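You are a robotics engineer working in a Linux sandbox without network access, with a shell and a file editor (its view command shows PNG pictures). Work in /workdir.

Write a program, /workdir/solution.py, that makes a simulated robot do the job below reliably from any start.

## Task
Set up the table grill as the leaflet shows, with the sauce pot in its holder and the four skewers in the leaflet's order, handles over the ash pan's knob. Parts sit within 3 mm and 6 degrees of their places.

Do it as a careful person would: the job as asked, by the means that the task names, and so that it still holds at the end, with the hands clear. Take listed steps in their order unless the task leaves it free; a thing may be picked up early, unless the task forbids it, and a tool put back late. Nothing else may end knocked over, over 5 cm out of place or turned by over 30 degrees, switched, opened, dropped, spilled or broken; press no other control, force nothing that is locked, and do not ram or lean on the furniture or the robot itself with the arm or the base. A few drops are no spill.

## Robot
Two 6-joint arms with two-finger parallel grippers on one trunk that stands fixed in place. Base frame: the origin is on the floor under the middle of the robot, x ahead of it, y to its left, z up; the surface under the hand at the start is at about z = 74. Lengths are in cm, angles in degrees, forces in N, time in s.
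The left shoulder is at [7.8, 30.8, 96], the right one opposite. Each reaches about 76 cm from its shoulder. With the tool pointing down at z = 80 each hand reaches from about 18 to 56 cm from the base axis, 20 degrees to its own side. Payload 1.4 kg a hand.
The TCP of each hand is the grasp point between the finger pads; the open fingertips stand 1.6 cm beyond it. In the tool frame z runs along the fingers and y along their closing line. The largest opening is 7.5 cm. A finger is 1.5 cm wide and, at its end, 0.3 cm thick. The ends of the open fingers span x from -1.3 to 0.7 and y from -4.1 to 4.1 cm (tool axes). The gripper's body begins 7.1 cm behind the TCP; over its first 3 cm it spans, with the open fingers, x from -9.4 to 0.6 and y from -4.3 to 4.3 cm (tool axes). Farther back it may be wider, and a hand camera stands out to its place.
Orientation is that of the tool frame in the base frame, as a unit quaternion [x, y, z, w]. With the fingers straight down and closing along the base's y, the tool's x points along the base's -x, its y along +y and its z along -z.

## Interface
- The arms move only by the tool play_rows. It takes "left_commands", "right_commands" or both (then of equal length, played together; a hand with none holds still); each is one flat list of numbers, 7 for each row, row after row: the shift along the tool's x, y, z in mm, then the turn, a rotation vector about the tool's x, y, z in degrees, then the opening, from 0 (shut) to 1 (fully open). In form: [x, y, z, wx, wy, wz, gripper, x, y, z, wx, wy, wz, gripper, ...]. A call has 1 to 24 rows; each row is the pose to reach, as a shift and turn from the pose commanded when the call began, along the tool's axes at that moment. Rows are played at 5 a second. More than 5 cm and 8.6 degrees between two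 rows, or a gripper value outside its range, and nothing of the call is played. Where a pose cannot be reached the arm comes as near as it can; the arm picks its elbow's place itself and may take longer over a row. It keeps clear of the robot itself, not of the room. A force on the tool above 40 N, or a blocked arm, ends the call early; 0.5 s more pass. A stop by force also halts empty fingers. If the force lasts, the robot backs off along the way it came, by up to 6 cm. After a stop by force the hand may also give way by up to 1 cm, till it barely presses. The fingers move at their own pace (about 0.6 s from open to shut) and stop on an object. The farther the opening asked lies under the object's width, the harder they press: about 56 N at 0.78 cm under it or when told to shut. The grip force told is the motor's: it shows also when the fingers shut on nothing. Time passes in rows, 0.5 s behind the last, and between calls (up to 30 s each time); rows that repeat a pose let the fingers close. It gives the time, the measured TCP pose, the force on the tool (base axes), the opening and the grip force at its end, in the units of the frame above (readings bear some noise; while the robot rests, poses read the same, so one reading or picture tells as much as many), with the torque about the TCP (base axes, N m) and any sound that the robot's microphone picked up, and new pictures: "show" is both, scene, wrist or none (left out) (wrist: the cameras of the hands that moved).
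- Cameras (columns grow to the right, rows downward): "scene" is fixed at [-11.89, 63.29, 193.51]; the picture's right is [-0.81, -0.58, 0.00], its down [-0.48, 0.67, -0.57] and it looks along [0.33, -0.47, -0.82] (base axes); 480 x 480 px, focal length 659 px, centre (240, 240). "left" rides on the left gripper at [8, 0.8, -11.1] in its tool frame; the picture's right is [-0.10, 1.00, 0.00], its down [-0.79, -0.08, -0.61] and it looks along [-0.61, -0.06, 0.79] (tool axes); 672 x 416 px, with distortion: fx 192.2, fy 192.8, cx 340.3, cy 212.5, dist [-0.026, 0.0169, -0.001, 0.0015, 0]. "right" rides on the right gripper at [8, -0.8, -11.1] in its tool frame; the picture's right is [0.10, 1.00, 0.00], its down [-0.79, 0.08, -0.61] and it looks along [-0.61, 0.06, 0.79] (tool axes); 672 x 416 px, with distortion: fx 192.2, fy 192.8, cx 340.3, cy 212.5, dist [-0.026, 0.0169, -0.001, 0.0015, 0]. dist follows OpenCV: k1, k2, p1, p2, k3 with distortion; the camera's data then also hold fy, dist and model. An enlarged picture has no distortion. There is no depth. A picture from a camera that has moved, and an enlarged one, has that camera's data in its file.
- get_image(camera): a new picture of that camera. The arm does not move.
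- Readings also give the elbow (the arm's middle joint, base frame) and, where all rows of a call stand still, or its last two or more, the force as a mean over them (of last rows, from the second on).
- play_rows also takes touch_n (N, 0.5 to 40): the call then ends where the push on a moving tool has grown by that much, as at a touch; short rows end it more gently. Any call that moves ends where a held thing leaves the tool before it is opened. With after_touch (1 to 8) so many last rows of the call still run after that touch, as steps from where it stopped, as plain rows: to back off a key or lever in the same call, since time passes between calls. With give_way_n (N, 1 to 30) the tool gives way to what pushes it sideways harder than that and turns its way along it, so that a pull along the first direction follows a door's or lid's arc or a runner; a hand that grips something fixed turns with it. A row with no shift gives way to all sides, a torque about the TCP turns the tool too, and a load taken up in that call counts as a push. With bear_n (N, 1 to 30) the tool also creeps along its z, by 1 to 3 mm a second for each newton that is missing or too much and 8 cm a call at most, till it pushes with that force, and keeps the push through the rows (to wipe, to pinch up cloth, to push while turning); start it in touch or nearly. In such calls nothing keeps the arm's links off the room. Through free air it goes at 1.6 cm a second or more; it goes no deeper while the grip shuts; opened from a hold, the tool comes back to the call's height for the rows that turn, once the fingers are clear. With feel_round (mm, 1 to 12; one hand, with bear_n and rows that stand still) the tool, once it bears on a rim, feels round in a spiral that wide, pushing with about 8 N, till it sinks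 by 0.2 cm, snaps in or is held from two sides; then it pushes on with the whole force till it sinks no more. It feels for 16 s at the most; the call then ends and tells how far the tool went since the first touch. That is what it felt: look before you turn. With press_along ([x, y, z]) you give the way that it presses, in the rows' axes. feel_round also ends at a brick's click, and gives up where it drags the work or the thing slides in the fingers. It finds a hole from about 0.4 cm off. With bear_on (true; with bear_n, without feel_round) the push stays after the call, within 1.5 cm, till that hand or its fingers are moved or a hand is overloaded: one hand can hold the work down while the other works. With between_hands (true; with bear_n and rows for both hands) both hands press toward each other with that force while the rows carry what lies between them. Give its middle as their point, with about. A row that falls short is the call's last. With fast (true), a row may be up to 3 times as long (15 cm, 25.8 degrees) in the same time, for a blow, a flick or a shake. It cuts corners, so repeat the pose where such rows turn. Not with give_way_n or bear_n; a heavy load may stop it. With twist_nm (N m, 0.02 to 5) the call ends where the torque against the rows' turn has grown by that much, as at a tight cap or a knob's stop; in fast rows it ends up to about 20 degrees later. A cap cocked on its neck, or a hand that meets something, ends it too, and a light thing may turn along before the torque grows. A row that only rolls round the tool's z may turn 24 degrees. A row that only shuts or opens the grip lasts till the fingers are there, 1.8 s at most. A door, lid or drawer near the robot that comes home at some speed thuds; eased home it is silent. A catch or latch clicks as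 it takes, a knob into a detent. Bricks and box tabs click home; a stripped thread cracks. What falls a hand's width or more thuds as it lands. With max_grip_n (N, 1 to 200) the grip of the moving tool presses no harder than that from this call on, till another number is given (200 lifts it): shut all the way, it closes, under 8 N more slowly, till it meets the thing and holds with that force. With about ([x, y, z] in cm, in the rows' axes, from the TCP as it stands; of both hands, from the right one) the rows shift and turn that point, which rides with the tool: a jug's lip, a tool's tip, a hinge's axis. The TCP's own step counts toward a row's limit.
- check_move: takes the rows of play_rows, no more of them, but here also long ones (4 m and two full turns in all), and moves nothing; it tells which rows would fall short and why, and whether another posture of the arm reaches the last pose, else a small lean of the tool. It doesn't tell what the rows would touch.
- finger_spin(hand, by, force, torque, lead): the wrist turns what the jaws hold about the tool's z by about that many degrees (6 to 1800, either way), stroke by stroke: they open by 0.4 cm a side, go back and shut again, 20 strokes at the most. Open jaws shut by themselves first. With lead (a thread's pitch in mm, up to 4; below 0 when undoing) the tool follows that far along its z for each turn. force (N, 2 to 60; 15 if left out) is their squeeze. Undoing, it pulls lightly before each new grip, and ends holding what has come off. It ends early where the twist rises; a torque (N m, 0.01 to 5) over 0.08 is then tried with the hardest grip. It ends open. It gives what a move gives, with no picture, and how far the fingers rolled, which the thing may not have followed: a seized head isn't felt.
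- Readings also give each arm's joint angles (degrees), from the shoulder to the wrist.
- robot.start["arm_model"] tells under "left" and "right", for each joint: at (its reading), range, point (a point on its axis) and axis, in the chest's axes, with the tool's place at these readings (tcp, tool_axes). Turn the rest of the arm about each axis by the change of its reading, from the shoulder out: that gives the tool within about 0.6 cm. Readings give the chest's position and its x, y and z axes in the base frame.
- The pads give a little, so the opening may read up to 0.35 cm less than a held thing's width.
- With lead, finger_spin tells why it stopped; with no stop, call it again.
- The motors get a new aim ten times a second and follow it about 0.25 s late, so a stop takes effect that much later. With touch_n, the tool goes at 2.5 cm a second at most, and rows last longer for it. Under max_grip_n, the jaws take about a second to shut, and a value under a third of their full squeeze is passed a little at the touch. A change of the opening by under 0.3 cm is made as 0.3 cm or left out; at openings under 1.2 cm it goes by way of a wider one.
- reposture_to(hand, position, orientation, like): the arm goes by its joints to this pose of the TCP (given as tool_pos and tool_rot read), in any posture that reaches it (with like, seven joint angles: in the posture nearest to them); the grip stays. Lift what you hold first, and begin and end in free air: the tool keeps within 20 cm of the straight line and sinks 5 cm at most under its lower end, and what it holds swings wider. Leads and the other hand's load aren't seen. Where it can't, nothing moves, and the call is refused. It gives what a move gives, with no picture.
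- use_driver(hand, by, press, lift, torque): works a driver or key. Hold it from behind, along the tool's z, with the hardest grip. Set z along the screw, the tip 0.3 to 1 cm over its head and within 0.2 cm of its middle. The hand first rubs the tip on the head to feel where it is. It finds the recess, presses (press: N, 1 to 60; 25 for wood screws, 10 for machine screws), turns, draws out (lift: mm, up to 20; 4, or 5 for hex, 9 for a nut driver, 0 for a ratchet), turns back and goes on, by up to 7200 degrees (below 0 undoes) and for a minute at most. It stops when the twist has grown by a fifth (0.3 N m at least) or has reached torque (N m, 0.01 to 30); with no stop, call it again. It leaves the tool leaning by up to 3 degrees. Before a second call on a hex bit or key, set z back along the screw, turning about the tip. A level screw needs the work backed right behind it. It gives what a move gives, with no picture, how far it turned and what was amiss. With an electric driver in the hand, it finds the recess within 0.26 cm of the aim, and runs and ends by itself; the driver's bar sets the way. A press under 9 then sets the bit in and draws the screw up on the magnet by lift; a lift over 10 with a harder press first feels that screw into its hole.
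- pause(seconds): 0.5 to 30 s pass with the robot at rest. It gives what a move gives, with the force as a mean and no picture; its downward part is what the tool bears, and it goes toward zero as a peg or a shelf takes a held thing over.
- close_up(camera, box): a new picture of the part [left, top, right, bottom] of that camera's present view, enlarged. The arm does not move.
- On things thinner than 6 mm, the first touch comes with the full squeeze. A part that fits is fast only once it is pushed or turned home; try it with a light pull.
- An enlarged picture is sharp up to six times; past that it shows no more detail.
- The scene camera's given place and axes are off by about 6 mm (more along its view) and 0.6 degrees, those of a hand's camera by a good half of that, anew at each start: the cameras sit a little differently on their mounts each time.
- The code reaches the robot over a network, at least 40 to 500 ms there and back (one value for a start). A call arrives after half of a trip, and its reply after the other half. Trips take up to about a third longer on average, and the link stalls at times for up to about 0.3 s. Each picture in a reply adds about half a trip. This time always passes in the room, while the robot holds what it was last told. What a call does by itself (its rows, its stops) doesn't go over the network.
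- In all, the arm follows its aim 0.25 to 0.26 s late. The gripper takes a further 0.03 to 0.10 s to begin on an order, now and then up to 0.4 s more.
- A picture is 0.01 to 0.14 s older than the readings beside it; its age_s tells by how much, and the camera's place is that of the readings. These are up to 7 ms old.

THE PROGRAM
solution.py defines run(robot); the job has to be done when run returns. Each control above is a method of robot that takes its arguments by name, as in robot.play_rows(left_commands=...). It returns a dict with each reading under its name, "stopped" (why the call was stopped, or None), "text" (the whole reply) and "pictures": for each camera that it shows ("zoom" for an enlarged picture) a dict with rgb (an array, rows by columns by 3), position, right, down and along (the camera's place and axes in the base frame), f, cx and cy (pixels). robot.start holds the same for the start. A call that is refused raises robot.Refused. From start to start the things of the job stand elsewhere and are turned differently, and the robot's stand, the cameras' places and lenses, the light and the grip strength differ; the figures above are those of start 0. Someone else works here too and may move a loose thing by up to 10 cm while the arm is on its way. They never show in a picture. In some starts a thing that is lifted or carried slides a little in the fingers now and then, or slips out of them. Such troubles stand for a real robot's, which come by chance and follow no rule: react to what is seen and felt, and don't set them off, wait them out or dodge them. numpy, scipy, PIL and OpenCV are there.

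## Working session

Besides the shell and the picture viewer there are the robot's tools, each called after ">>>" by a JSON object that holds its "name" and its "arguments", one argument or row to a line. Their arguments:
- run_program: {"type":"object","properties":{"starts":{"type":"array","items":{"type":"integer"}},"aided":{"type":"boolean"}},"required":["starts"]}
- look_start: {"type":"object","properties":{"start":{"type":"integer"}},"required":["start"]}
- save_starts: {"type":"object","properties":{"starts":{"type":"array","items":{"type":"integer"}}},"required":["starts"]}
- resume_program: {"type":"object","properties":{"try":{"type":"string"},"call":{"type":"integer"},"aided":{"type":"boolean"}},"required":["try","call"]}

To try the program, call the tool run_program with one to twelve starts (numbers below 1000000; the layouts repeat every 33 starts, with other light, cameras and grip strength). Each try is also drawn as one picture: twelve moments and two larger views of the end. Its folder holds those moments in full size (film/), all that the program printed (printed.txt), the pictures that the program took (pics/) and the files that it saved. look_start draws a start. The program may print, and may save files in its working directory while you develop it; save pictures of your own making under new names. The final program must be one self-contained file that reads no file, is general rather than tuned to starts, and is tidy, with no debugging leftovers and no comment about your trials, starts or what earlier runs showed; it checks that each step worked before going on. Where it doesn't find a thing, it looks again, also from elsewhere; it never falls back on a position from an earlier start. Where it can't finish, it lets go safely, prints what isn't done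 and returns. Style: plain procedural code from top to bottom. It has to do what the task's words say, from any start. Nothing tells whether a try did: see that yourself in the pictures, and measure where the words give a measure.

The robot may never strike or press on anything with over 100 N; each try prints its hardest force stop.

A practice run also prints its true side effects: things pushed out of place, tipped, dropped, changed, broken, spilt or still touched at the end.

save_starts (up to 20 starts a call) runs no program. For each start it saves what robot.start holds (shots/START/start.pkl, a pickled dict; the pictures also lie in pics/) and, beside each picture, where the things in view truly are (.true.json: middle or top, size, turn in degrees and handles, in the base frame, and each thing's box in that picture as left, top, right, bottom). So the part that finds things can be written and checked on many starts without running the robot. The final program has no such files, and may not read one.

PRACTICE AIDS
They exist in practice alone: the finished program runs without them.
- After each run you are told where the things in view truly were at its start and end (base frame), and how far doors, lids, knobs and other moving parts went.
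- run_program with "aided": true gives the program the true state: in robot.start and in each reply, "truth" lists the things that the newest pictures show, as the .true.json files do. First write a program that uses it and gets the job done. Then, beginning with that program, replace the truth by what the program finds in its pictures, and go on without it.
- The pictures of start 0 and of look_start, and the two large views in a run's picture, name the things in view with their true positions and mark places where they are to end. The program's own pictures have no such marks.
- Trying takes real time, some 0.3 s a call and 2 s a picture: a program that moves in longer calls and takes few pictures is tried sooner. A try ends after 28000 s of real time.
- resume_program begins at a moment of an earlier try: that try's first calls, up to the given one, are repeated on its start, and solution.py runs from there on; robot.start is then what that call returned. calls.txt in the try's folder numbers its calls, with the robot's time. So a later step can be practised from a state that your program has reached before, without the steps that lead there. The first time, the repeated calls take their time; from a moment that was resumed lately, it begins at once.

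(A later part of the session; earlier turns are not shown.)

```bash
cd /workdir; cat src/j_work.py
```

```text
# ---------------------------------------------------------------- taking things and letting them go

def goal(job, hand, base, T, rise=0.0):
    """The tool's pose that brings its load, or the empty tool, above the pose T on a base thing (None for the table)."""
    load = held_by(job, hand)
    return shift(0, 0, rise) @ (where(job, base) @ T if base else T) @ (inv(job.place[load]) if load else np.eye(4))


def home_in(job, hand, base, T, rise, within, tries=3):
    """Move to that goal, then look and correct. within and the result: the miss sideways and in height."""
    for _ in range(tries):
        if joint_room(joints_to(job, hand, goal(job, hand, base, T, rise))) < 0:
            raise RuntimeError(f"the {hand} arm does not reach far enough")
        reach(job, hand, goal(job, hand, base, T, rise), np.array(within) * 0.8, 3)
        target = goal(job, hand, base, T, rise)
        blocked = miss(job, hand, target)[1] > 0.7 and tool_pose(job, hand)[2, 3] > target[2, 3] - 0.2
        watch(job, hand, [name for name in (base, held_by(job, hand)) if name])
        left = miss(job, hand, goal(job, hand, base, T, rise))
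        TRACE('home', base, held_by(job, hand), rise, left)
        if np.all(left < within) or blocked:
            break
    return left


def watch(job, hand, focus):
    """Look, and make sure that the things in focus are where they should be."""
    job.unsure.update(name for name in focus if job.on[name] == "grill" and name != "grate")
    seen = look(job, hand, focus)
    for name in focus:
        if name not in seen and job.on[name] != hand:
            if job.on[name] == "grill":
                lose(job, name)
            raise RuntimeError(f"the {name} is not seen where it was")


def close_on(job, hand, name, grasp):
    job.opening[hand], job.grasp[hand], job.attempt = grasp["opening"], grasp, (name, hand, grasp["number"])
    go(job, hand, goal(job, hand, name, grasp["pose"], 7))
    watch(job, hand, [name])
    home_in(job, hand, name, grasp["pose"], 3.6, (0.4, 0.7), 2)
    rise = max(TABLE + 0.6 - carry(goal(job, hand, name, grasp["pose"]), finger_points(grasp["opening"]))[:, 2].min(), 0)
    if home_in(job, hand, name, grasp["pose"], rise, (0.22, 0.35)).max() > 0.7:
        raise RuntimeError(f"the fingers do not get round the {name}")
    off = to_six(inv(tool_pose(job, hand)) @ where(job, name) @ grasp["pose"])
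    width = set_fingers(job, hand, 0, 18 if name == "pot" else 60)
    TRACE('closed', name, width, off)
    if not max(grasp["width"] - 0.5, EMPTY) < width < grasp["width"] + 0.35:
        set_fingers(job, hand, grasp["opening"])
        raise RuntimeError(f"the fingers did not get the {name}")
    put(job, name, hand, from_six(off * [1, 0, 1, 0, 1, 0]) @ inv(grasp["pose"]))
    job.handled.add(name)


def pick(job, hand, name, grasp):
    if job.on[name] != hand:
        close_on(job, hand, name, grasp)
        glide(job, hand, shift(0, 0, 3.5) @ tool_pose(job, hand), 0.25)


def let_go(job, hand, base, T):
    """Open the fingers, with the load at the pose T on a base thing, and draw the hand up."""
    name = held_by(job, hand)
    put(job, name, base, T)
    job.unsure.add(name)
    job.placings[name] += base == "grill"
    job.on_edge[name] = False
    set_fingers(job, hand, job.grasp[hand]["release"])
    glide(job, hand, shift(0, 0, 4.5) @ tool_pose(job, hand), 0.4)
    set_fingers(job, hand, 7.5)
    if name not in look(job, hand, [name, base] if base else [name]) and job.on[name] == base:
        lose(job, name)


def set_down(job, hand, spot):
    """Lower the load onto a spot of the table till the table holds the hand back, and let it go."""
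    go(job, hand, goal(job, hand, None, spot, 6))
    watch(job, hand, [held_by(job, hand)])
    home_in(job, hand, None, spot, 1.2, (0.7, 0.6), 2)
    for depth in (0.5, 1.1, 1.7):
        glide(job, hand, goal(job, hand, None, spot, -depth))
        TRACE('  down', depth, tool_pose(job, hand)[2, 3] - goal(job, hand, None, spot)[2, 3])
        if tool_pose(job, hand)[2, 3] > goal(job, hand, None, spot, 0.3 - depth)[2, 3]:
            break
    let_go(job, hand, None, spot)


# ---------------------------------------------------------------- the parts into their places

ENTRY = {"grate": 4.6, "pot": 0.9, **dict.fromkeys(RAILS, 2.25), **dict.fromkeys(FOODS, 1.8)}


def look_from_beside(job, hand, seat, rise):
    """Hold the load beside the grill, where it does not hide it, and look."""
    tools = np.array([goal(job, hand, "grill", shift(0, y, 0) @ seat, rise) for y in (-11, 11, -7, 7, 0)])
    cameras = carry(inv(where(job, "grill")), (tools @ job.mount[hand])[:, :3, 3])
    costs = np.minimum(reach_cost(job, hand, tools, 0), 20) + np.abs(cameras[:, 1]) / 8 + [0, 0, 2, 2, 5]
    go(job, hand, tools[np.argmin(costs + 50 * (headroom(job, hand, tools, 2.4) < 2))])
    watch(job, hand, ["grill", held_by(job, hand)])


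def put_home(job, hand, base, seat, roll=0):
    """Centre the load just over its seat and let it go. Returns whether it got there."""
    name = held_by(job, hand)
    rise, within = (0.8, 0.14) if name in FOODS else (0.35, 0.25 if name in RAILS else 0.14)
    if name != "pot" and home_in(job, hand, base, seat @ spin(1, roll), rise, (within, 0.3), 4).max() > 0.6:
        return False
    if name in FOODS:
        ease(job, hand, goal(job, hand, base, seat @ spin(1, roll), 0.3))
    elif name != "grate":
        glide(job, hand, goal(job, hand, base, seat, -0.15), 0.15)
    let_go(job, hand, base, seat)
    return True


def lower_into(job, hand, base, seat):
    """Bring the load down into its seat: over the opening, a little way in, and then home."""
    name = held_by(job, hand)
    if name == "grate":
        look_from_beside(job, hand, seat, ENTRY[name] + 3.5)
    else:
        go(job, hand, goal(job, hand, base, seat, ENTRY[name] + (6 if name in FOODS else 4)))
        watch(job, hand, [base, name])
    for _ in range(4):
        if miss(job, hand, goal(job, hand, base, seat))[0] > 0.7:
            reach(job, hand, goal(job, hand, base, seat, ENTRY[name] + 3.2), (0.4, 0.6), 2)
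        if home_in(job, hand, base, seat, ENTRY[name] + 1.0, (0.2, 0.5))[0] > 0.7:
            continue
        entered = name in FOODS or home_in(job, hand, base, seat, max(ENTRY[name] - 1.0, 0), (0.5, 0.55), 1)[1] < 0.55
        if entered and put_home(job, hand, base, seat):
            return
    raise RuntimeError(f"the {name} does not go into its place")


def straighten(job, name):
    """Grasp a part that is nearly in its place and set it right there.

    A blade on its edge is rolled so that it falls flat. The grate hides the grill's ends, so it is shifted without a look.
    """
    seat, rolls = nearest_seat(job, name), (-40, 40) if job.on_edge.get(name) else (0,)
    there = grasp_costs(job, name, np.array([where(job, "grill") @ seat @ spin(1, a) for a in rolls]), surroundings(standing(job, [name])))
    cost, hand, k, roll = cheapest(lifting_costs(job, name)[..., None] + there)
    if not np.isfinite(cost):
        raise RuntimeError(f"the {name} cannot be grasped")
    close_on(job, hand, name, GRASPS[name][k])
    if name == "grate":
        reach(job, hand, goal(job, hand, "grill", seat, 0.35), (0.1, 0.25))
        return let_go(job, hand, "grill", seat)
    if name in FOODS:
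        glide(job, hand, shift(0, 0, 1.0) @ tool_pose(job, hand), 0.15)
    if not put_home(job, hand, "grill", seat, rolls[roll]):
        raise RuntimeError(f"the {name} does not go into its place")


def rack_costs(job, name):
    """The rack of a rail or skewer, its free seats, and the cost of each hand's each grasp for setting the part in each."""
    rack = "rail stand" if name in RAILS else "skewer rest"
    seats = np.array(seats_on(job, name, rack))
    return rack, seats, grasp_costs(job, name, where(job, rack) @ seats, surroundings(standing(job, [name])), "release")


def put_away(job, hand):
    """Set the hand's load down in a safe place: in its rack if it has one, or else on the table."""
    name = held_by(job, hand)
    if name in (*RAILS, *FOODS):
        rack, seats, costs = rack_costs(job, name)
        costs = costs[list(SIDE).index(hand), job.grasp[hand]["number"]]
        if np.isfinite(costs.min()) or name in RAILS:
            return lower_into(job, hand, rack, seats[costs.argmin()])
    cost, _, _, spot = parking(job, name, np.zeros(job.setbacks[name].shape + (1,)))
    if not np.isfinite(cost):
        job.place[name] = inv(job.grasp[hand]["pose"])
        raise RuntimeError(f"there is no room to set the {name} down")
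    return set_down(job, hand, spot)


def take_off(job, name):
    """Take a skewer off the grill again."""
    cost, hand, k = cheapest(lifting_costs(job, name) + np.minimum(rack_costs(job, name)[2].min(2), 10))
    if not np.isfinite(cost):
        raise RuntimeError(f"the {name} cannot be grasped")
    job.settled.discard(name)
    pick(job, hand, name, GRASPS[name][k])
    put_away(job, hand)


def slide_in_pan(job, hand, seat):
    """Feed the ash pan into its slot till it lies there by itself; where its edge catches, try a little higher or lower."""
    before = shift(0, -PAN_START, 0) @ seat
    go(job, hand, goal(job, hand, "grill", before, 10))
    watch(job, hand, ["grill", "ash pan"])
    home_in(job, hand, "grill", before, 2.5, (0.7, 0.9), 2)
    for rise in (0.4, 0.65, 0.15, 0.5):
        home_in(job, hand, "grill", before, rise, (0.3, 0.2), 4)
        if all(home_in(job, hand, "grill", shift(0, -out, 0) @ seat, rise, (0.5, 0.45), 2)[0] < 0.7 for out in (10.8, PAN_STOP)):
            glide(job, hand, goal(job, hand, "grill", shift(0, -PAN_STOP, 0) @ seat, -0.1))
            return let_go(job, hand, "grill", shift(0, -PAN_STOP, 0) @ seat)
        glide(job, hand, goal(job, hand, "grill", shift(0, -0.8, 0) @ before, 0.4))
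        watch(job, hand, ["grill", "ash pan"])
    raise RuntimeError("the ash pan does not go into its slot")


def pan_push(job):
    """The best way to push the ash pan's knob: the hand, and the tool's poses on the grill before and after the push."""
    knob = carry(job.place["ash pan"], (0, -3.28, 1.5))
    lead = shift(0, min(knob[1], -9.8) + 8.3, min(knob[2] - 2.9, 0))
    grill, grids = where(job, "grill"), surroundings(standing(job, ["ash pan"]))
    kinds = list(itertools.product((0, 15, 30), (0, 180), (0, 12, 24, 35)))
    pushes = np.array([shift(0, -10.25 if lean == 0 else -10.05, 2.55) @ spin(0, lean) @ pinch((0, 0, 1.55), heading, tilt)
                       for lean, heading, tilt in kinds])
    costs = [sum(reach_cost(job, hand, tools) + crowding(grids, tools, 0) for tools in (grill @ lead @ pushes, grill @ pushes))
             + [lean / 10 + tilt / 40 for lean, _, tilt in kinds] for hand in SIDE]
    cost, hand, k = cheapest(np.array(costs))
    if not np.isfinite(cost):
        raise RuntimeError("the ash pan's knob is out of reach")
    return hand, lead @ pushes[k], pushes[k]


def push_pan(job):
    """Push the ash pan home by its knob, with the fingers shut."""
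    hand, before, after = pan_push(job)
    job.opening[hand], job.placings["ash pan"] = 0, job.placings["ash pan"] + 1
    go(job, hand, goal(job, hand, "grill", before, 6))
    watch(job, hand, ["grill", "ash pan"])
    home_in(job, hand, "grill", before, 0, (0.5, 0.35), 2)
    for beyond in (0.5, 1.1, 1.8):
        glide(job, hand, goal(job, hand, "grill", shift(0, beyond, 0) @ after), 0.25)
        lag = (inv(where(job, "grill")) @ tool_pose(job, hand))[1, 3] - after[1, 3]
        job.place["ash pan"] = shift(0, -6.5 + min(lag, 0), 1.4)
        job.unsure.add("ash pan")
        seen = look(job, hand, ["grill", "ash pan"])
        TRACE('push', beyond, lag, to_six(job.place["ash pan"]))
        if "ash pan" in seen and job.place["ash pan"][1, 3] > -6.62:
            break
    glide(job, hand, goal(job, hand, "grill", shift(0, -1.5, 0) @ after))
    if "ash pan" not in seen:
        lose(job, "ash pan")


def misplacement(job, name):
    """How far a part on the grill is from its nearest seat: along the grill's axes in cm, and in degrees."""
    T, seat, middle = job.place[name], nearest_seat(job, name), SHAPES[name]["middle"] * (name not in FOODS)
    return np.r_[carry(T, middle) - carry(seat, middle), gap(seat, T)[1]]


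def seated(job, name, allowance=0.0):
    """Whether a part is in its place. The limit grows with each placing, so that doubts about a part do not hold up the rest."""
    if job.on.get(name) != "grill" or name in job.lost or job.on_edge.get(name):
        return False
    x, y, z, angle = misplacement(job, name)
    limit = allowance + 0.03 * job.placings[name] + (0.21 if name in ("pot", *RAILS) else 0.16 if name == "grate" else 0.14)
    return (np.hypot(x * (name != "ash pan"), y) < limit and abs(z) < limit + 0.06
            and angle < (2.5 if name in RAILS else 4.0) + job.placings[name] + 10 * allowance)


# ---------------------------------------------------------------- dragging the grill, and a grate that lies too far away

def level_grill(job, hand):
    """The pinched grill stays flat while the fingers swing on its wall. Enter that, and return their swing in degrees."""
    true, known, first = (np.degrees(np.arctan2(up[0], -up[2])) for up in
                          (tool_pose(job, hand)[2], job.place["grill"][:, 2], job.grasp[hand]["pose"][2]))
    job.place["grill"] = spin(1, known - true) @ job.place["grill"]
    return first - true


def drag_grill(job, way):
    """Pull the grill by a wall along as much of its way as one grasp allows. The command leads by what the soft arm lags."""
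    total = np.cumsum(grasp_costs(job, "grill", way, surroundings(standing(job, ["grill"]))) + job.setbacks["grill"][..., None], 2)
    steps = np.isfinite(total).sum(2)
    mean = np.take_along_axis(total, np.maximum(steps - 1, 0)[..., None], 2)[..., 0] / np.maximum(steps, 1)
    _, hand, k = cheapest(np.where(steps > 1, mean + 0.5 * (len(way) - steps) + 2 * (steps < len(way)), np.inf))
    count = steps[list(SIDE).index(hand), k]
    if count < 2:
        raise RuntimeError("the grill is out of reach")
    close_on(job, hand, "grill", GRASPS["grill"][k])
    for n, T in enumerate([*way[1:count], *[way[count - 1]] * 4]):
        swing, reading = level_grill(job, hand), read_pose(job.reply, hand)
        if n >= count - 1 and np.all(np.array(gap(T, resting(where(job, "grill")))) < (0.8, 3)):
            break
        target = T @ inv(resting(where(job, "grill"))) @ tool_pose(job, hand) @ spin(1, 0.7 * swing)
        step = aim_for(job, hand, target) @ inv(reading)
        if gap(job.aim[hand], reading)[0] > 7:
            break
        glide_to_aim(job, hand, step @ job.aim[hand], 0.5)
        level_grill(job, hand)
        if n % 3 == 2:
            look(job, hand, ["grill"])
        TRACE('drag', n, to_six(inv(T) @ where(job, "grill")), 'lag', to_six(inv(job.aim[hand]) @ read_pose(job.reply, hand)), swing, job.reply[hand + "_force"])
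    glide_to_aim(job, hand, read_pose(job.reply, hand), 0.5)
    level_grill(job, hand)
    look(job, hand, ["grill"])
    let_go(job, hand, None, resting(where(job, "grill")))
    moved, left = (np.dot(gap(T, where(job, "grill")), (1, 0.25)) for T in way[[0, -1]])
    if moved < 1.2 and left > 2:
        raise RuntimeError("the grill does not move")


def ready_grill(job, due):
    """Bring the grill toward where its slot is free and all its places are within reach. Returns whether that was needed."""
    plan = grill_plan(job) or plan_aside(job)
    if plan is None:
        job.lost.add(due)
        raise RuntimeError("there is no room to work at the grill")
    way, moves = plan
    job.chores += len(way) > 1 or len(moves) > 0
    TRACE('plan', len(way), to_six(way[-1]), [m[:2] for m in moves])
    for name, hand, grasp, spot in moves:
        pick(job, hand, name, grasp)
        set_down(job, hand, spot)
    rest = way
    for _ in range(2):
        if len(rest) > 1:
            drag_grill(job, rest)
            here = where(job, "grill")
            apart = np.array([np.dot(gap(here, T), (1, 0.25)) for T in way])
            rest = np.array([here, *way[min(apart.argmin() + 1, len(way) - 1):]]) if apart[-1] > 2 else []
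    return len(way) > 1 or len(moves) > 0


def grate_pull(job):
    """The best way to draw the grate nearer: the hand, its pose with a fingertip on the table between two bars, and the pull."""
    here, others = where(job, "grate"), standing(job, ["grate"])
    clear, grids, best = distances(relief(others) > TABLE + 0.1), surroundings(others), (np.inf,)
    gaps = carry(here, [(1.805 * k, y, 0) for k in range(-5, 6) for y in (-3.6, 3.6)])
    leans = [(30, 0), (38, 0), (45, 0), (50, -45), (50, 45)]
    for hand in SIDE:
        hooks = np.array([aimed(hand, p, tilt, roll) for tilt, roll in leans for p in gaps])
        tips = spread_out(hooks, finger_points(0))
        arms = np.tile(gaps, (len(leans), 1)) - here[:3, 3]
        hooks[:, :3, 3] += here[:3, 3] + arms - tips[np.arange(len(tips)), tips[..., 2].argmin(1)]
        hooking = reach_cost(job, hand, hooks, 3) + crowding(grids, shift(0, 0, 0.3) @ hooks, 0) + np.repeat([0, 0.1, 0.5, 2, 2], len(gaps))
        for heading in np.arange(120, 241, 10) if np.isfinite(hooking).any() else ():
            toward = spin(2, heading)[:3, 0]
            way = np.array([shift(*toward * d) @ here for d in np.arange(2, 15.0, 2)])
            room = np.minimum.accumulate(under(clear, spread_out(way, footprint("grate"))).min(1))
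            from_shoulder = np.hypot(way[:, 0, 3] - 6, np.abs(way[:, 1, 3]) - 30)
            lifting = np.minimum(grasp_costs(job, "grate", way, grids).min((0, 1)), from_shoulder / 4)
            costs = np.where(room > 1, lifting + np.maximum(5 - room, 0) / 2 + np.arange(len(room)) / 12, np.inf)
            pull = way[costs.argmin(), :3, 3] - here[:3, 3]
            ends = shift(*pull + 0.3 * UP) @ hooks
            total = (costs.min() + hooking + reach_cost(job, hand, ends, 3) + crowding(grids, ends, 0)
                     + np.abs(np.cross(arms, toward)[:, 2]) / 2 - arms @ toward / 10)
            best = min(best, (total.min(), hand, hooks[total.argmin()], pull), key=lambda option: option[0])
    if len(best) == 1:
        raise RuntimeError("the grate is out of reach")
    TRACE('pull', best[0], best[1], to_six(inv(here) @ best[2]), best[3])
    return best[1:]


def draw_grate(job):
    """Draw the grate nearer with the tips of the shut fingers between its bars."""
    hand, hook, pull = grate_pull(job)
    hook, job.opening[hand] = inv(where(job, "grate")) @ hook, 0
    go(job, hand, goal(job, hand, "grate", hook, 5))
    watch(job, hand, ["grate"])
    home_in(job, hand, "grate", hook, 1.5, (0.45, 0.4), 2)
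    start = goal(job, hand, "grate", hook)
    glide(job, hand, shift(0, 0, -0.4) @ start)
    step = -1.4 * UP
    for _ in range(4):
        play(job, hand, between(job.aim[hand], shift(*step) @ job.aim[hand], 0.5, 3))
        step = unit(pull) * ((start[:3, 3] + pull - tool_pose(job, hand)[:3, 3]) @ unit(pull) + 1)
        if step @ unit(pull) < 0.7:
            break
    glide_to_aim(job, hand, read_pose(job.reply, hand), 0.5)
    glide(job, hand, shift(0, 0, 6) @ tool_pose(job, hand), 0.5)
    job.place["grate"] = shift(*pull) @ where(job, "grate")
    lose(job, "grate")
```

```bash
cd /workdir; cat src/h_move.py src/z_run.py; cat dev/gtest.py dev/py dev/trace.py
```

```text
# ---------------------------------------------------------------- moving the arms
#
# job.aim[hand] is the pose last commanded. The joints stick within a band round their command; rocking the command across
# that band, by FRICTION degrees either way, makes them follow its middle.

FRICTION = np.array([0.45, 1.2, -1.0, -0.85, 0.62, 0.6])
EMPTY = 0.08


def held_by(job, hand):
    return next((name for name in job.on if job.on[name] == hand), None)


def play(job, hand, aims, **options):
    """Command these poses, one row each; a call that is stopped, or that loses the load, raises RuntimeError."""
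    while aims:
        aims = between(job.aim[hand], aims[0], 4.5, 8) + aims[1:]
        batch, aims = aims[:24], aims[24:]
        rows = [np.r_[to_six(inv(job.aim[hand]) @ T) * [10, 10, 10, 1, 1, 1], job.opening[hand] / 7.5] for T in batch]
        job.reply = job.robot.play_rows(**{hand + "_commands": np.ravel(rows).tolist()}, **options)
        stopped, load = job.reply["stopped"], held_by(job, hand)
        job.aim[hand] = read_pose(job.reply, hand) if stopped or "out of reach" in job.reply["text"] else batch[-1]
        if load and ("left the tool" in (stopped or "") or job.reply[hand + "_opening"] < EMPTY):
            lose(job, load)
            raise RuntimeError(f"the {load} has slipped out of the fingers")
        if stopped:
            raise RuntimeError(f"the {hand} arm was stopped: {stopped}")


def aim_for(job, hand, T):
    """The command that brings the tool truly to this pose, or near it within the joints' limits."""
    return tool_at(hand, np.clip(joints_to(job, hand, T), LOW + 2, HIGH - 2))


def between(A, B, pace, turn):
    distance, angle = gap(A, B)
    count = int(max(distance / pace, angle / turn)) + 1
    return [blend(A, B, (k + 1) / count) for k in range(count)]


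def rocked(hand, aims, sizes):
    signs = np.where(np.arange(len(aims)) % 4 < 2, 1.0, -1.0)
    band = FRICTION * [1, max(np.hypot(aims[-1][0, 3] - 6, aims[-1][1, 3] - 30 * SIDE[hand]) / 44, 1), 1, 1, 1, 1]
    return [tool_at(hand, joints_for(hand, T) + sign * size * band) for T, sign, size in zip(aims, signs, sizes)] + aims[-1:]


def settle(job, hand):
    """Bring a hand in free air to rest in the middle of its joints' bands."""
    play(job, hand, rocked(hand, [job.aim[hand]] * 14, np.linspace(1.7, 0.9, 14)))
    job.aim[hand] = read_pose(job.reply, hand)


def glide_to_aim(job, hand, aim, pace=0.3):
    path = between(job.aim[hand], aim, pace, 3 * pace)
    play(job, hand, rocked(hand, path + [aim] * 12, np.r_[np.full(len(path), 1.25), np.linspace(1.5, 0.9, 12)]))


def glide(job, hand, T, pace=0.3):
    """Move the tool slowly and exactly along a straight line to a true pose."""
    glide_to_aim(job, hand, aim_for(job, hand, T), pace)


def miss(job, hand, T):
    """How far the ends of the load, or the fingertips, are from where this pose of the tool has them: sideways and in height."""
    load, points = held_by(job, hand), np.array([(1.0, 1, 0), (1, -1, 0), (-1, 1, 0), (-1, -1, 0)]) * 3
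    if load:
        points = carry(job.place[load], SHAPES[load]["middle"] + points * np.ptp(SHAPES[load]["corners"], axis=0) / 7)
    off = carry(tool_pose(job, hand), points) - carry(T, points)
    return np.array([np.linalg.norm(off[:, :2], axis=1).max(), np.abs(off[:, 2]).max()])


def reach(job, hand, T, within, tries=4):
    """Glide to a true pose and take up what the joints lag behind, unless something holds the hand back."""
    for turn in range(tries):
        glide(job, hand, T, 0.5 if gap(tool_pose(job, hand), T)[0] > 3 else 0.3)
        x, y, z = read_pose(job.reply, hand)[:3, 3] - job.aim[hand][:3, 3]
        TRACE('  reach', miss(job, hand, T), read_pose(job.reply, hand)[:3, 3] - job.aim[hand][:3, 3])
        held_back = np.linalg.norm([x, y, max(z, -0.2 * z)]) > 0.9 and headroom(job, hand, tool_pose(job, hand)[None], 0.4)[0] < 0.4
        if np.all(miss(job, hand, T) < within) or held_back:
            break
        job.aim[hand] = blend(job.aim[hand], read_pose(job.reply, hand), 0.7 if turn == 0 else 0.5)


def ease(job, hand, T):
    """Move a few millimetres to a true pose, rocking hardly more than the joints' bands take up."""
    for _ in range(4):
        aim = aim_for(job, hand, T) @ inv(read_pose(job.reply, hand)) @ job.aim[hand]
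        aims = [blend(job.aim[hand], aim, min(k / 5, 1)) for k in range(1, 11)]
        play(job, hand, rocked(hand, aims, np.linspace(1.1, 0.9, 10)))
        TRACE('  ease', miss(job, hand, T), (tool_pose(job, hand)[:3, 3] - T[:3, 3]) @ where(job, "grill")[:3, :3])
        if np.all(miss(job, hand, T) < (0.1, 0.15)):
            break


def set_fingers(job, hand, opening, force=60):
    job.opening[hand] = opening
    play(job, hand, [job.aim[hand]] * 3, max_grip_n=force)
    return job.reply[hand + "_opening"]


def hand_points(job, hand):
    load = held_by(job, hand)
    return np.vstack([BODY, finger_points(7.5)] + ([carry(job.place[load], SKIN[load])] if load else []))


def headroom(job, hand, tools, margin):
    """For each pose of the tool, how high the hand and its load are over what stands within a margin of them."""
    points = spread_out(tools, hand_points(job, hand))
    return (points[..., 2] - under(relief(standing(job), margin), points)).min(1)


def aim_over(job, hand, T):
    """A command for a pose on the way; where the arm is too short for it, it swings up so that nothing hangs any lower."""
    q, points = np.clip(joints_to(job, hand, T), LOW + 2, HIGH - 2), hand_points(job, hand)
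    for _ in range(3):
        q[1] -= max(np.max(carry(T, points)[:, 2] - carry(corrected(hand, job.error[hand], q), points)[:, 2]), 0)
    return tool_at(hand, q)


def travel(job, hand, T):
    """Take the hand and what it holds to a true pose, over everything that stands in the way."""
    a, b = joints_to(job, hand, tool_pose(job, hand)), joints_to(job, hand, T)
    path = np.array([corrected(hand, job.error[hand], q) for q in np.linspace(a, b, int(np.abs(b - a).max() / 2.5) + 2)])
    lifts = np.maximum((6.0 if held_by(job, hand) in FOODS else 4.5) - headroom(job, hand, path, 2.4), 0)
    lifts = np.minimum(np.maximum.accumulate(lifts), np.maximum.accumulate(lifts[::-1])[::-1])
    steps = np.abs(np.arange(len(path))[:, None] - np.arange(len(path)))
    lifts = np.maximum((lifts - np.maximum(steps - 3, 0)).max(1), 0)
    aims = [job.aim[hand]]
    for k, P in enumerate([shift(0, 0, lift) @ P for lift, P in zip(lifts, path)] + [T]):
        aims += between(aims[-1], aim_over(job, hand, P), 2.0 if k in (0, len(path)) else 3.0, 6.0)
        aims += aims[-1:] * 2 * (k in (0, len(path) - 1))
    job.travelled.add(hand)
    play(job, hand, aims[1:])


WORKSPACE = wire([box(-12, 18, -14, 7, 2, 15)], 7)
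OPEN_HAND = hull(hand_solids(7.5, 0.5))


def overlooks(job, hand, T):
    """Whether the empty hand in this pose is out of the way and its camera has the whole grill in plain view."""
    if "grill" not in job.place or held_by(job, hand) or T[1, 3] * SIDE[hand] < 41 or T[2, 3] < 97:
        return False
    camera, points = T @ job.mount[hand], carry(where(job, "grill"), WORKSPACE)
    return np.mean(in_frame(job.lens[hand], carry(inv(camera), points), 25) & ~hidden(camera[:3, 3], points, [(OPEN_HAND, T)])) > 0.9


def stand_by(job, hand):
    """Take a hand out of the other's way, if it can be to where it overlooks the grill."""
    if overlooks(job, hand, tool_pose(job, hand)):
        return
    side, best = SIDE[hand], aimed(hand, (22, 50 * SIDE[hand], 100))
    tools = np.array([shift(x, 46 * side, z) @ spin(2, -side * heading) @ spin(0, -side * lean) @ spin(1, -tilt) @ DOWN
                      for x in (24, 30, 36) for z in (102, 107) for heading in (-20, 0, 20, 40)
                      for lean in (0, 15) for tilt in (10, 25, 40)])
    costs = reach_cost(job, hand, tools, 0) - (tools @ job.mount[hand])[:, 2, 3] / 5
    costs[headroom(job, hand, tools, 4) <= 5] = np.inf
    for k in np.argsort(costs)[:np.isfinite(costs).sum()]:
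        if overlooks(job, hand, tools[k] @ spin(1, -3)) and overlooks(job, hand, tools[k] @ spin(1, 3)):
            best = tools[k]
            break
    if np.any(np.array(gap(tool_pose(job, hand), best)) > (5, 10)):
        travel(job, hand, best)


def go(job, hand, T):
    stand_by(job, OTHER[hand])
    travel(job, hand, T)
    settle(job, hand)
# ---------------------------------------------------------------- the job, step by step

MOST_STEPS, MOST_SETBACKS = 70, 12


def new_job(robot):
    """All that the program knows: of the things, of its hands and cameras, and of how far the job has come."""
    start = robot.start
    job = SimpleNamespace(robot=robot, reply=start, on={}, place={}, lost=set(), unsure=set(), handled=set(), on_edge={}, order=None,
                          table=None, views=[], wood={}, grasp={}, last_seen_at={}, travelled=set(SIDE), attempt=None, chores=0,
                          settled=set(), checked=set(), steps_left=MOST_STEPS)
    job.placings = dict.fromkeys(THINGS, 0)
    job.setbacks = {name: np.zeros((2, len(grasps))) for name, grasps in GRASPS.items()}
    job.aim = {hand: read_pose(start, hand) for hand in SIDE}
    job.opening = {hand: 7.5 for hand in SIDE}
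    job.error = {hand: np.zeros(12) for hand in SIDE}
    job.doubt = {hand: np.diag(ERROR_AT_FIRST ** 2) for hand in SIDE}
    start = {**start, "pictures": start.get("pictures") if start["t"] < 1 else {h: robot.get_image(camera=h)["pictures"][h] for h in SIDE}}  # TRACE
    job.mount = {hand: inv(job.aim[hand]) @ given_pose(start["pictures"][hand]) for hand in SIDE}
    job.lens = {hand: {"f": shot["f"], "centre": np.array([shot["cx"], shot["cy"]]), "size": np.array(shot["rgb"].shape[1::-1])}
                for hand, shot in start["pictures"].items()}
    TRACE_START(job)
    return job


def find_all(job):
    """Find every thing, the part of the table that they surely have under them, and the skewers' order."""
    for sideways in (26, 14, 36):
        job.views = job.views or survey(job, sideways)
    if not job.views:
        raise RuntimeError("the grill is not to be found")
    for name in THINGS:
        if name not in job.place:
            search(job, name)
    corners = np.vstack([carry(where(job, name), SHAPES[name]["corners"]) for name in job.place if name not in ("leaflet", *FOODS)])
    job.table = corners[:, 0].min() - 2, corners[:, 0].max(), corners[:, 1].min() - 2, corners[:, 1].max() + 2
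    job.order = read_order(job, job.views)
    job.views = []  # TRACE


def bring(job, name):
    """Take a part one step further toward its place."""
    for hand in SIDE:
        if held_by(job, hand) not in (None, name):
            return put_away(job, hand)
    for food in FOODS[::-1]:
        if job.on[food] == "grill" and name in RAILS:
            return take_off(job, food)
    if name == "ash pan" and job.on[name] == "grill":
        return push_pan(job)
    nearly = job.on[name] == "grill" and np.all(np.abs(misplacement(job, name)) < (0.8, 0.8, 0.5, 20))
    if nearly and (job.placings[name] % 3 or job.on_edge.get(name)):
        return straighten(job, name)
    if name == "ash pan" and job.on[name] is None and ready_grill(job, name):
        return None
    cost, hand, grasp, seat, spot = route(job, name)
    TRACE('bring', name, cost, hand, grasp["number"], spot is None)
    if np.isfinite(cost):
        pick(job, hand, name, grasp)
        if seat is None:
            return set_down(job, hand, spot)
        return slide_in_pan(job, hand, seat) if name == "ash pan" else lower_into(job, hand, "grill", seat)
    far = name == "grate" and job.on[name] is None and not np.isfinite(lifting_costs(job, name, ["grill"]).min())
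    if job.on[name] is None and not far and ready_grill(job, name):
        return None
    if name == "grate" and job.on[name] is None:
        return draw_grate(job)
    if job.on[name] not in ("grill", *SIDE):
        job.lost.update(with_load(job, job.on[name] or name))
    raise RuntimeError(f"the {name} cannot be brought to its place")


def inspect(job):
    """Look over the grill, so that a part that was disturbed after its placing is noticed and done again."""
    covered = ["grate"] * (RAILS[0] in job.settled) + list(RAILS) * (FOODS[0] in job.settled)
    parts = doubted = [name for name in PARTS if name in {"grate", *job.settled} and name not in covered]
    job.unsure.update(doubted)
    for turn in range(3):
        hand, T = viewpoint(job, carry(where(job, "grill"), (0, -3, 9)), turn)
        go(job, hand, T)
        seen = look(job, hand, ["grill", *doubted])
        doubted = [name for name in doubted if name not in seen]
        if set(doubted) <= {"ash pan"}:
            break
    for name in set(doubted) - {"ash pan"}:
        lose(job, name)
    job.settled -= {name for name in parts if not seated(job, name, 0.06)}
    TRACE('inspected', *[f'{name[:5]} {misplacement(job, name)}' for name in PARTS if job.on[name] == "grill"])


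def next_step(job):
    """Do the next thing that the job needs. Returns whether there was one."""
    if job.order is None:
        find_all(job)
    job.settled -= job.lost - set(with_load(job, "grill"))
    job.settled -= {name for name in RAILS if not seated(job, name, 0.2) and "grill" not in job.lost}
    name = next((name for name in PARTS if name not in job.settled), None)
    TRACE_STATE(job, name)
    needed = ("grill", *RACKS, *PARTS) if name == "ash pan" else ("grill", job.on.get(name), name)
    lost = [thing for thing in needed if thing in job.lost]
    if lost:
        search(job, lost[0])
    elif name not in job.checked and (name in (FOODS[0], None) or name == "grate" and job.on[name] == "grill"):
        inspect(job)
        job.checked.add(name)
    elif name and seated(job, name):
        job.settled.add(name)
    elif name:
        job.checked -= {"grate", None}
        bring(job, name)
        TRACE('done', name, misplacement(job, name) if job.on[name] == "grill" else None)
    else:
        return False
    return True


def recover(job):
    """After a setback: mark the grasp that was tried, let the grill go, draw both hands up and put a troublesome load down."""
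    if job.attempt:
        name, hand, number = job.attempt
        job.setbacks[name][list(SIDE).index(hand), number] += 2
    for name in set(PARTS) - job.settled:
        job.placings[name] += job.on.get(name) == "grill"
    for hand in SIDE:
        if held_by(job, hand) == "grill":
            let_go(job, hand, None, resting(where(job, "grill")))
        if tool_pose(job, hand)[2, 3] < TABLE + 20:
            glide(job, hand, shift(0, 0, 5) @ tool_pose(job, hand), 0.4)
        if held_by(job, hand) and not job.attempt:
            put_away(job, hand)


def clear_hand(job, hand):
    """Leave a hand empty and out of the way; a load that finds no better place is lowered till it rests on something."""
    if held_by(job, hand) and not tried(job, put_away, hand) and held_by(job, hand):
        tried(job, play, hand, between(job.aim[hand], shift(0, 0, TABLE + 1 - job.aim[hand][2, 3]) @ job.aim[hand], 0.5, 5), touch_n=8)
        if held_by(job, hand):
            lose(job, held_by(job, hand))
        set_fingers(job, hand, 5.5)
    stand_by(job, hand)


def tried(job, action, *arguments, **options):
    """Run an action and tell whether it went through; a setback is printed."""
    try:
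        action(job, *arguments, **options)
    except (RuntimeError, ValueError, LookupError, job.robot.Refused) as setback:
        print("Setback:", setback)
        TRACE('TROUBLE', setback, '' if isinstance(setback, RuntimeError) else __import__('traceback').format_exc())
        return False
    return True


def work(job):
    while job.steps_left > 0:
        job.attempt, job.steps_left = None, job.steps_left - 1
        if not next_step(job):
            return


def run(robot):
    job = new_job(robot)
    TRACE_RESUME(job)
    for _ in range(MOST_SETBACKS):
        if tried(job, work):
            break
        tried(job, recover)
    for hand in sorted(SIDE, key=lambda hand: held_by(job, hand) is None):
        tried(job, clear_hand, hand)
    undone = [name for name in PARTS if name not in job.settled]
    print("Not in place: " + ", ".join(undone) if undone else "The grill is set up.")

from lib import *
import re,multiprocessing as mp,time
def cases():
    out=[]
    for f in sorted(glob.glob('/workdir/runs/03[3-9]_start*/trace.txt')):
        run,s=re.search(r'(\d+)_start(\d+)',f).groups();held=None
        for l in open(f):
            m=re.search(r'\] closed (.*?) [0-9.]+ \[',l)
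            if m: held=m.group(1)
            if '] done' in l or 'slipped' in l: held=None
            m=re.search(r'look (\d+) (lr|rl) .*\*grill.*\*grate ([0-9.]+)/(\d+).*grate true \[([^]]*)\] err \[([^]]*)\]',l)
            if held=='grate' and m: out.append((int(run),int(s),int(m.group(1)),float(m.group(3)),np.array(m.group(5).split(),float),np.array(m.group(6).split(),float)))
    return out
def err(job,tr,poses=None):
    W=true_poses(tr);t=[t for t in tr if 'grate' in t['name']][0]
    Y=inv(where(job,'grill'))@where(job,'grate') if poses is None else inv(poses['grill'])@poses['grate']
    return (Y@np.r_[SHAPES['grate']['middle'],1])[:3]-(inv(W['grill'])@np.r_[t['centre'],1])[:3]
def load(c):
    job,v,tr=load_look(*c[:3]);views=[v]+v['more']
    return job,views,tr
#!/bin/bash
cd /workdir/dev; OMP_NUM_THREADS=1 PYTHONPATH=/workdir/dev:$PYTHONPATH exec python3 "$@"
# development only
import pickle as _pk, time as _tm, sys as _sys, copy as _cp
_sys.path.insert(0,'/workdir/dev')
np.set_printoptions(precision=2,suppress=True,linewidth=220)
_T0=_tm.time(); _N=[0]; _TRUTH={}; _CALLS=[0]; _JOB=[None]
def TRACE(*a):
    t=_JOB[0].reply['t'] if _JOB[0] else 0
    open('trace.txt','a').write('[%d %.0f %.0f] '%(_CALLS[0],t,_tm.time()-_T0)+' '.join(('%.2f'%x if isinstance(x,(float,np.floating)) else str(x)) for x in a)+'\n')
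class _Spy:
    def __init__(s,r): s.r=r; s.start=r.start; s.Refused=r.Refused
    def __getattr__(s,k):
        def f(**kw):
            _CALLS[0]+=1; r=getattr(s.r,k)(**kw)
            if r.get('truth') is not None and k=='get_image': _TRUTH['now']=r['truth'] if _TRUTH.get('fresh',1) else _TRUTH['now']+[t for t in r['truth'] if t not in _TRUTH['now']]; _TRUTH['fresh']=0
            if k=='play_rows': _TRUTH['fresh']=1
            if r.get('sound'): TRACE('SOUND',r['sound'])
            elif k=='play_rows':
                extra=[l for l in r['text'].split('\n') if l and not l.startswith(('stops so far','t:','left_','right_','chest','left joints allow','right joints allow'))]
                if extra: TRACE('TEXT',extra)
            return r
        return f
def TRACE_START(job): job.robot=_Spy(job.robot); _JOB[0]=job
def _slim(v): return {**v,'pictures':[{k:x for k,x in p.items() if k in('rgb','f','centre','mount','size')} for p in v['pictures']]}
def _state(job): return {k:_cp.deepcopy(v) for k,v in vars(job).items() if k not in('robot','reply','lens')}|{'reply':{k:v for k,v in job.reply.items() if k not in('pictures',)},'lens':{h:{k:p[k] for k in('f','centre','size')} for h,p in job.lens.items()}}
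def TRACE_SAVE(tag,job,views):
    _pk.dump((_state(job),[[_slim(v) for v in vs] for vs in views],_TRUTH.get('now')),open(f'{tag}.pkl','wb'))
def TRACE_STATE(job,tag): _pk.dump(_state(job),open(f'state_{_CALLS[0]}.pkl','wb')); TRACE('STATE',tag)
def TRACE_LOOK(job,views,shares,focus):
    view=views[0]
    from mot1 import true_poses
    _N[0]+=1; o=''
    tr=_TRUTH.get('now')
    if tr:
        W=true_poses(tr); ref=[n for n in focus if n in W and n not in RAILS and job.on[n] not in SIDE]; ref.sort(key=lambda n:n!='grill')
        for n in focus:
            for t in tr:
                if ref and n!=ref[0]:
                    for m,T in true_poses([t]).items():
                        if (m==n or (m in RAILS and n in RAILS)):
                            X=inv(W[ref[0]])@T; Y=inv(where(job,ref[0]))@where(job,n)
                            mid=np.r_[SHAPES[n]['middle'],1]; c=(inv(W[ref[0]])@np.r_[t['centre'],1])[:3]; d=(Y@mid)[:3]-c
                            if np.linalg.norm(d)<2.5: o+=f' | {n} true {c} err {d} yaw {(yaw_of(Y)-yaw_of(X)+90)%180-90:.1f} tilt {t["tilt"]} est {np.degrees(np.arccos(min(1,Y[2,2]))):.1f}'
    TRACE('look',_N[0],''.join(v['hand'][0] for v in views),'corr %.2f %.1f'%gap(view['guess'],view['tool']),' '.join('%s%s %.2f/%d'%('*'*(n in focus),n[:5],*shares[n]) for n in shares if n in focus or (shares[n][0]<0.5 and shares[n][1]>200)),o)
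    st=_state(job); vs=[_slim(v) for v in views]
    for p in [p for v in vs for p in v['pictures']]: p['rgb']=cv2.imencode('.jpg',p['rgb'],[1,95])[1]
    v=vs[0]; v['more']=vs[1:]
    _pk.dump((st,v,tr),open(f'look{_N[0]}.pkl','wb'))
def TRACE_RESUME(job):
    import os
    if job.reply['t']>1 and os.path.exists('/workdir/dev/resume.pkl'):
        st=_pk.load(open('/workdir/dev/resume.pkl','rb'))
        for k,v in st.items():
            if k not in('reply',): setattr(job,k,v)
```

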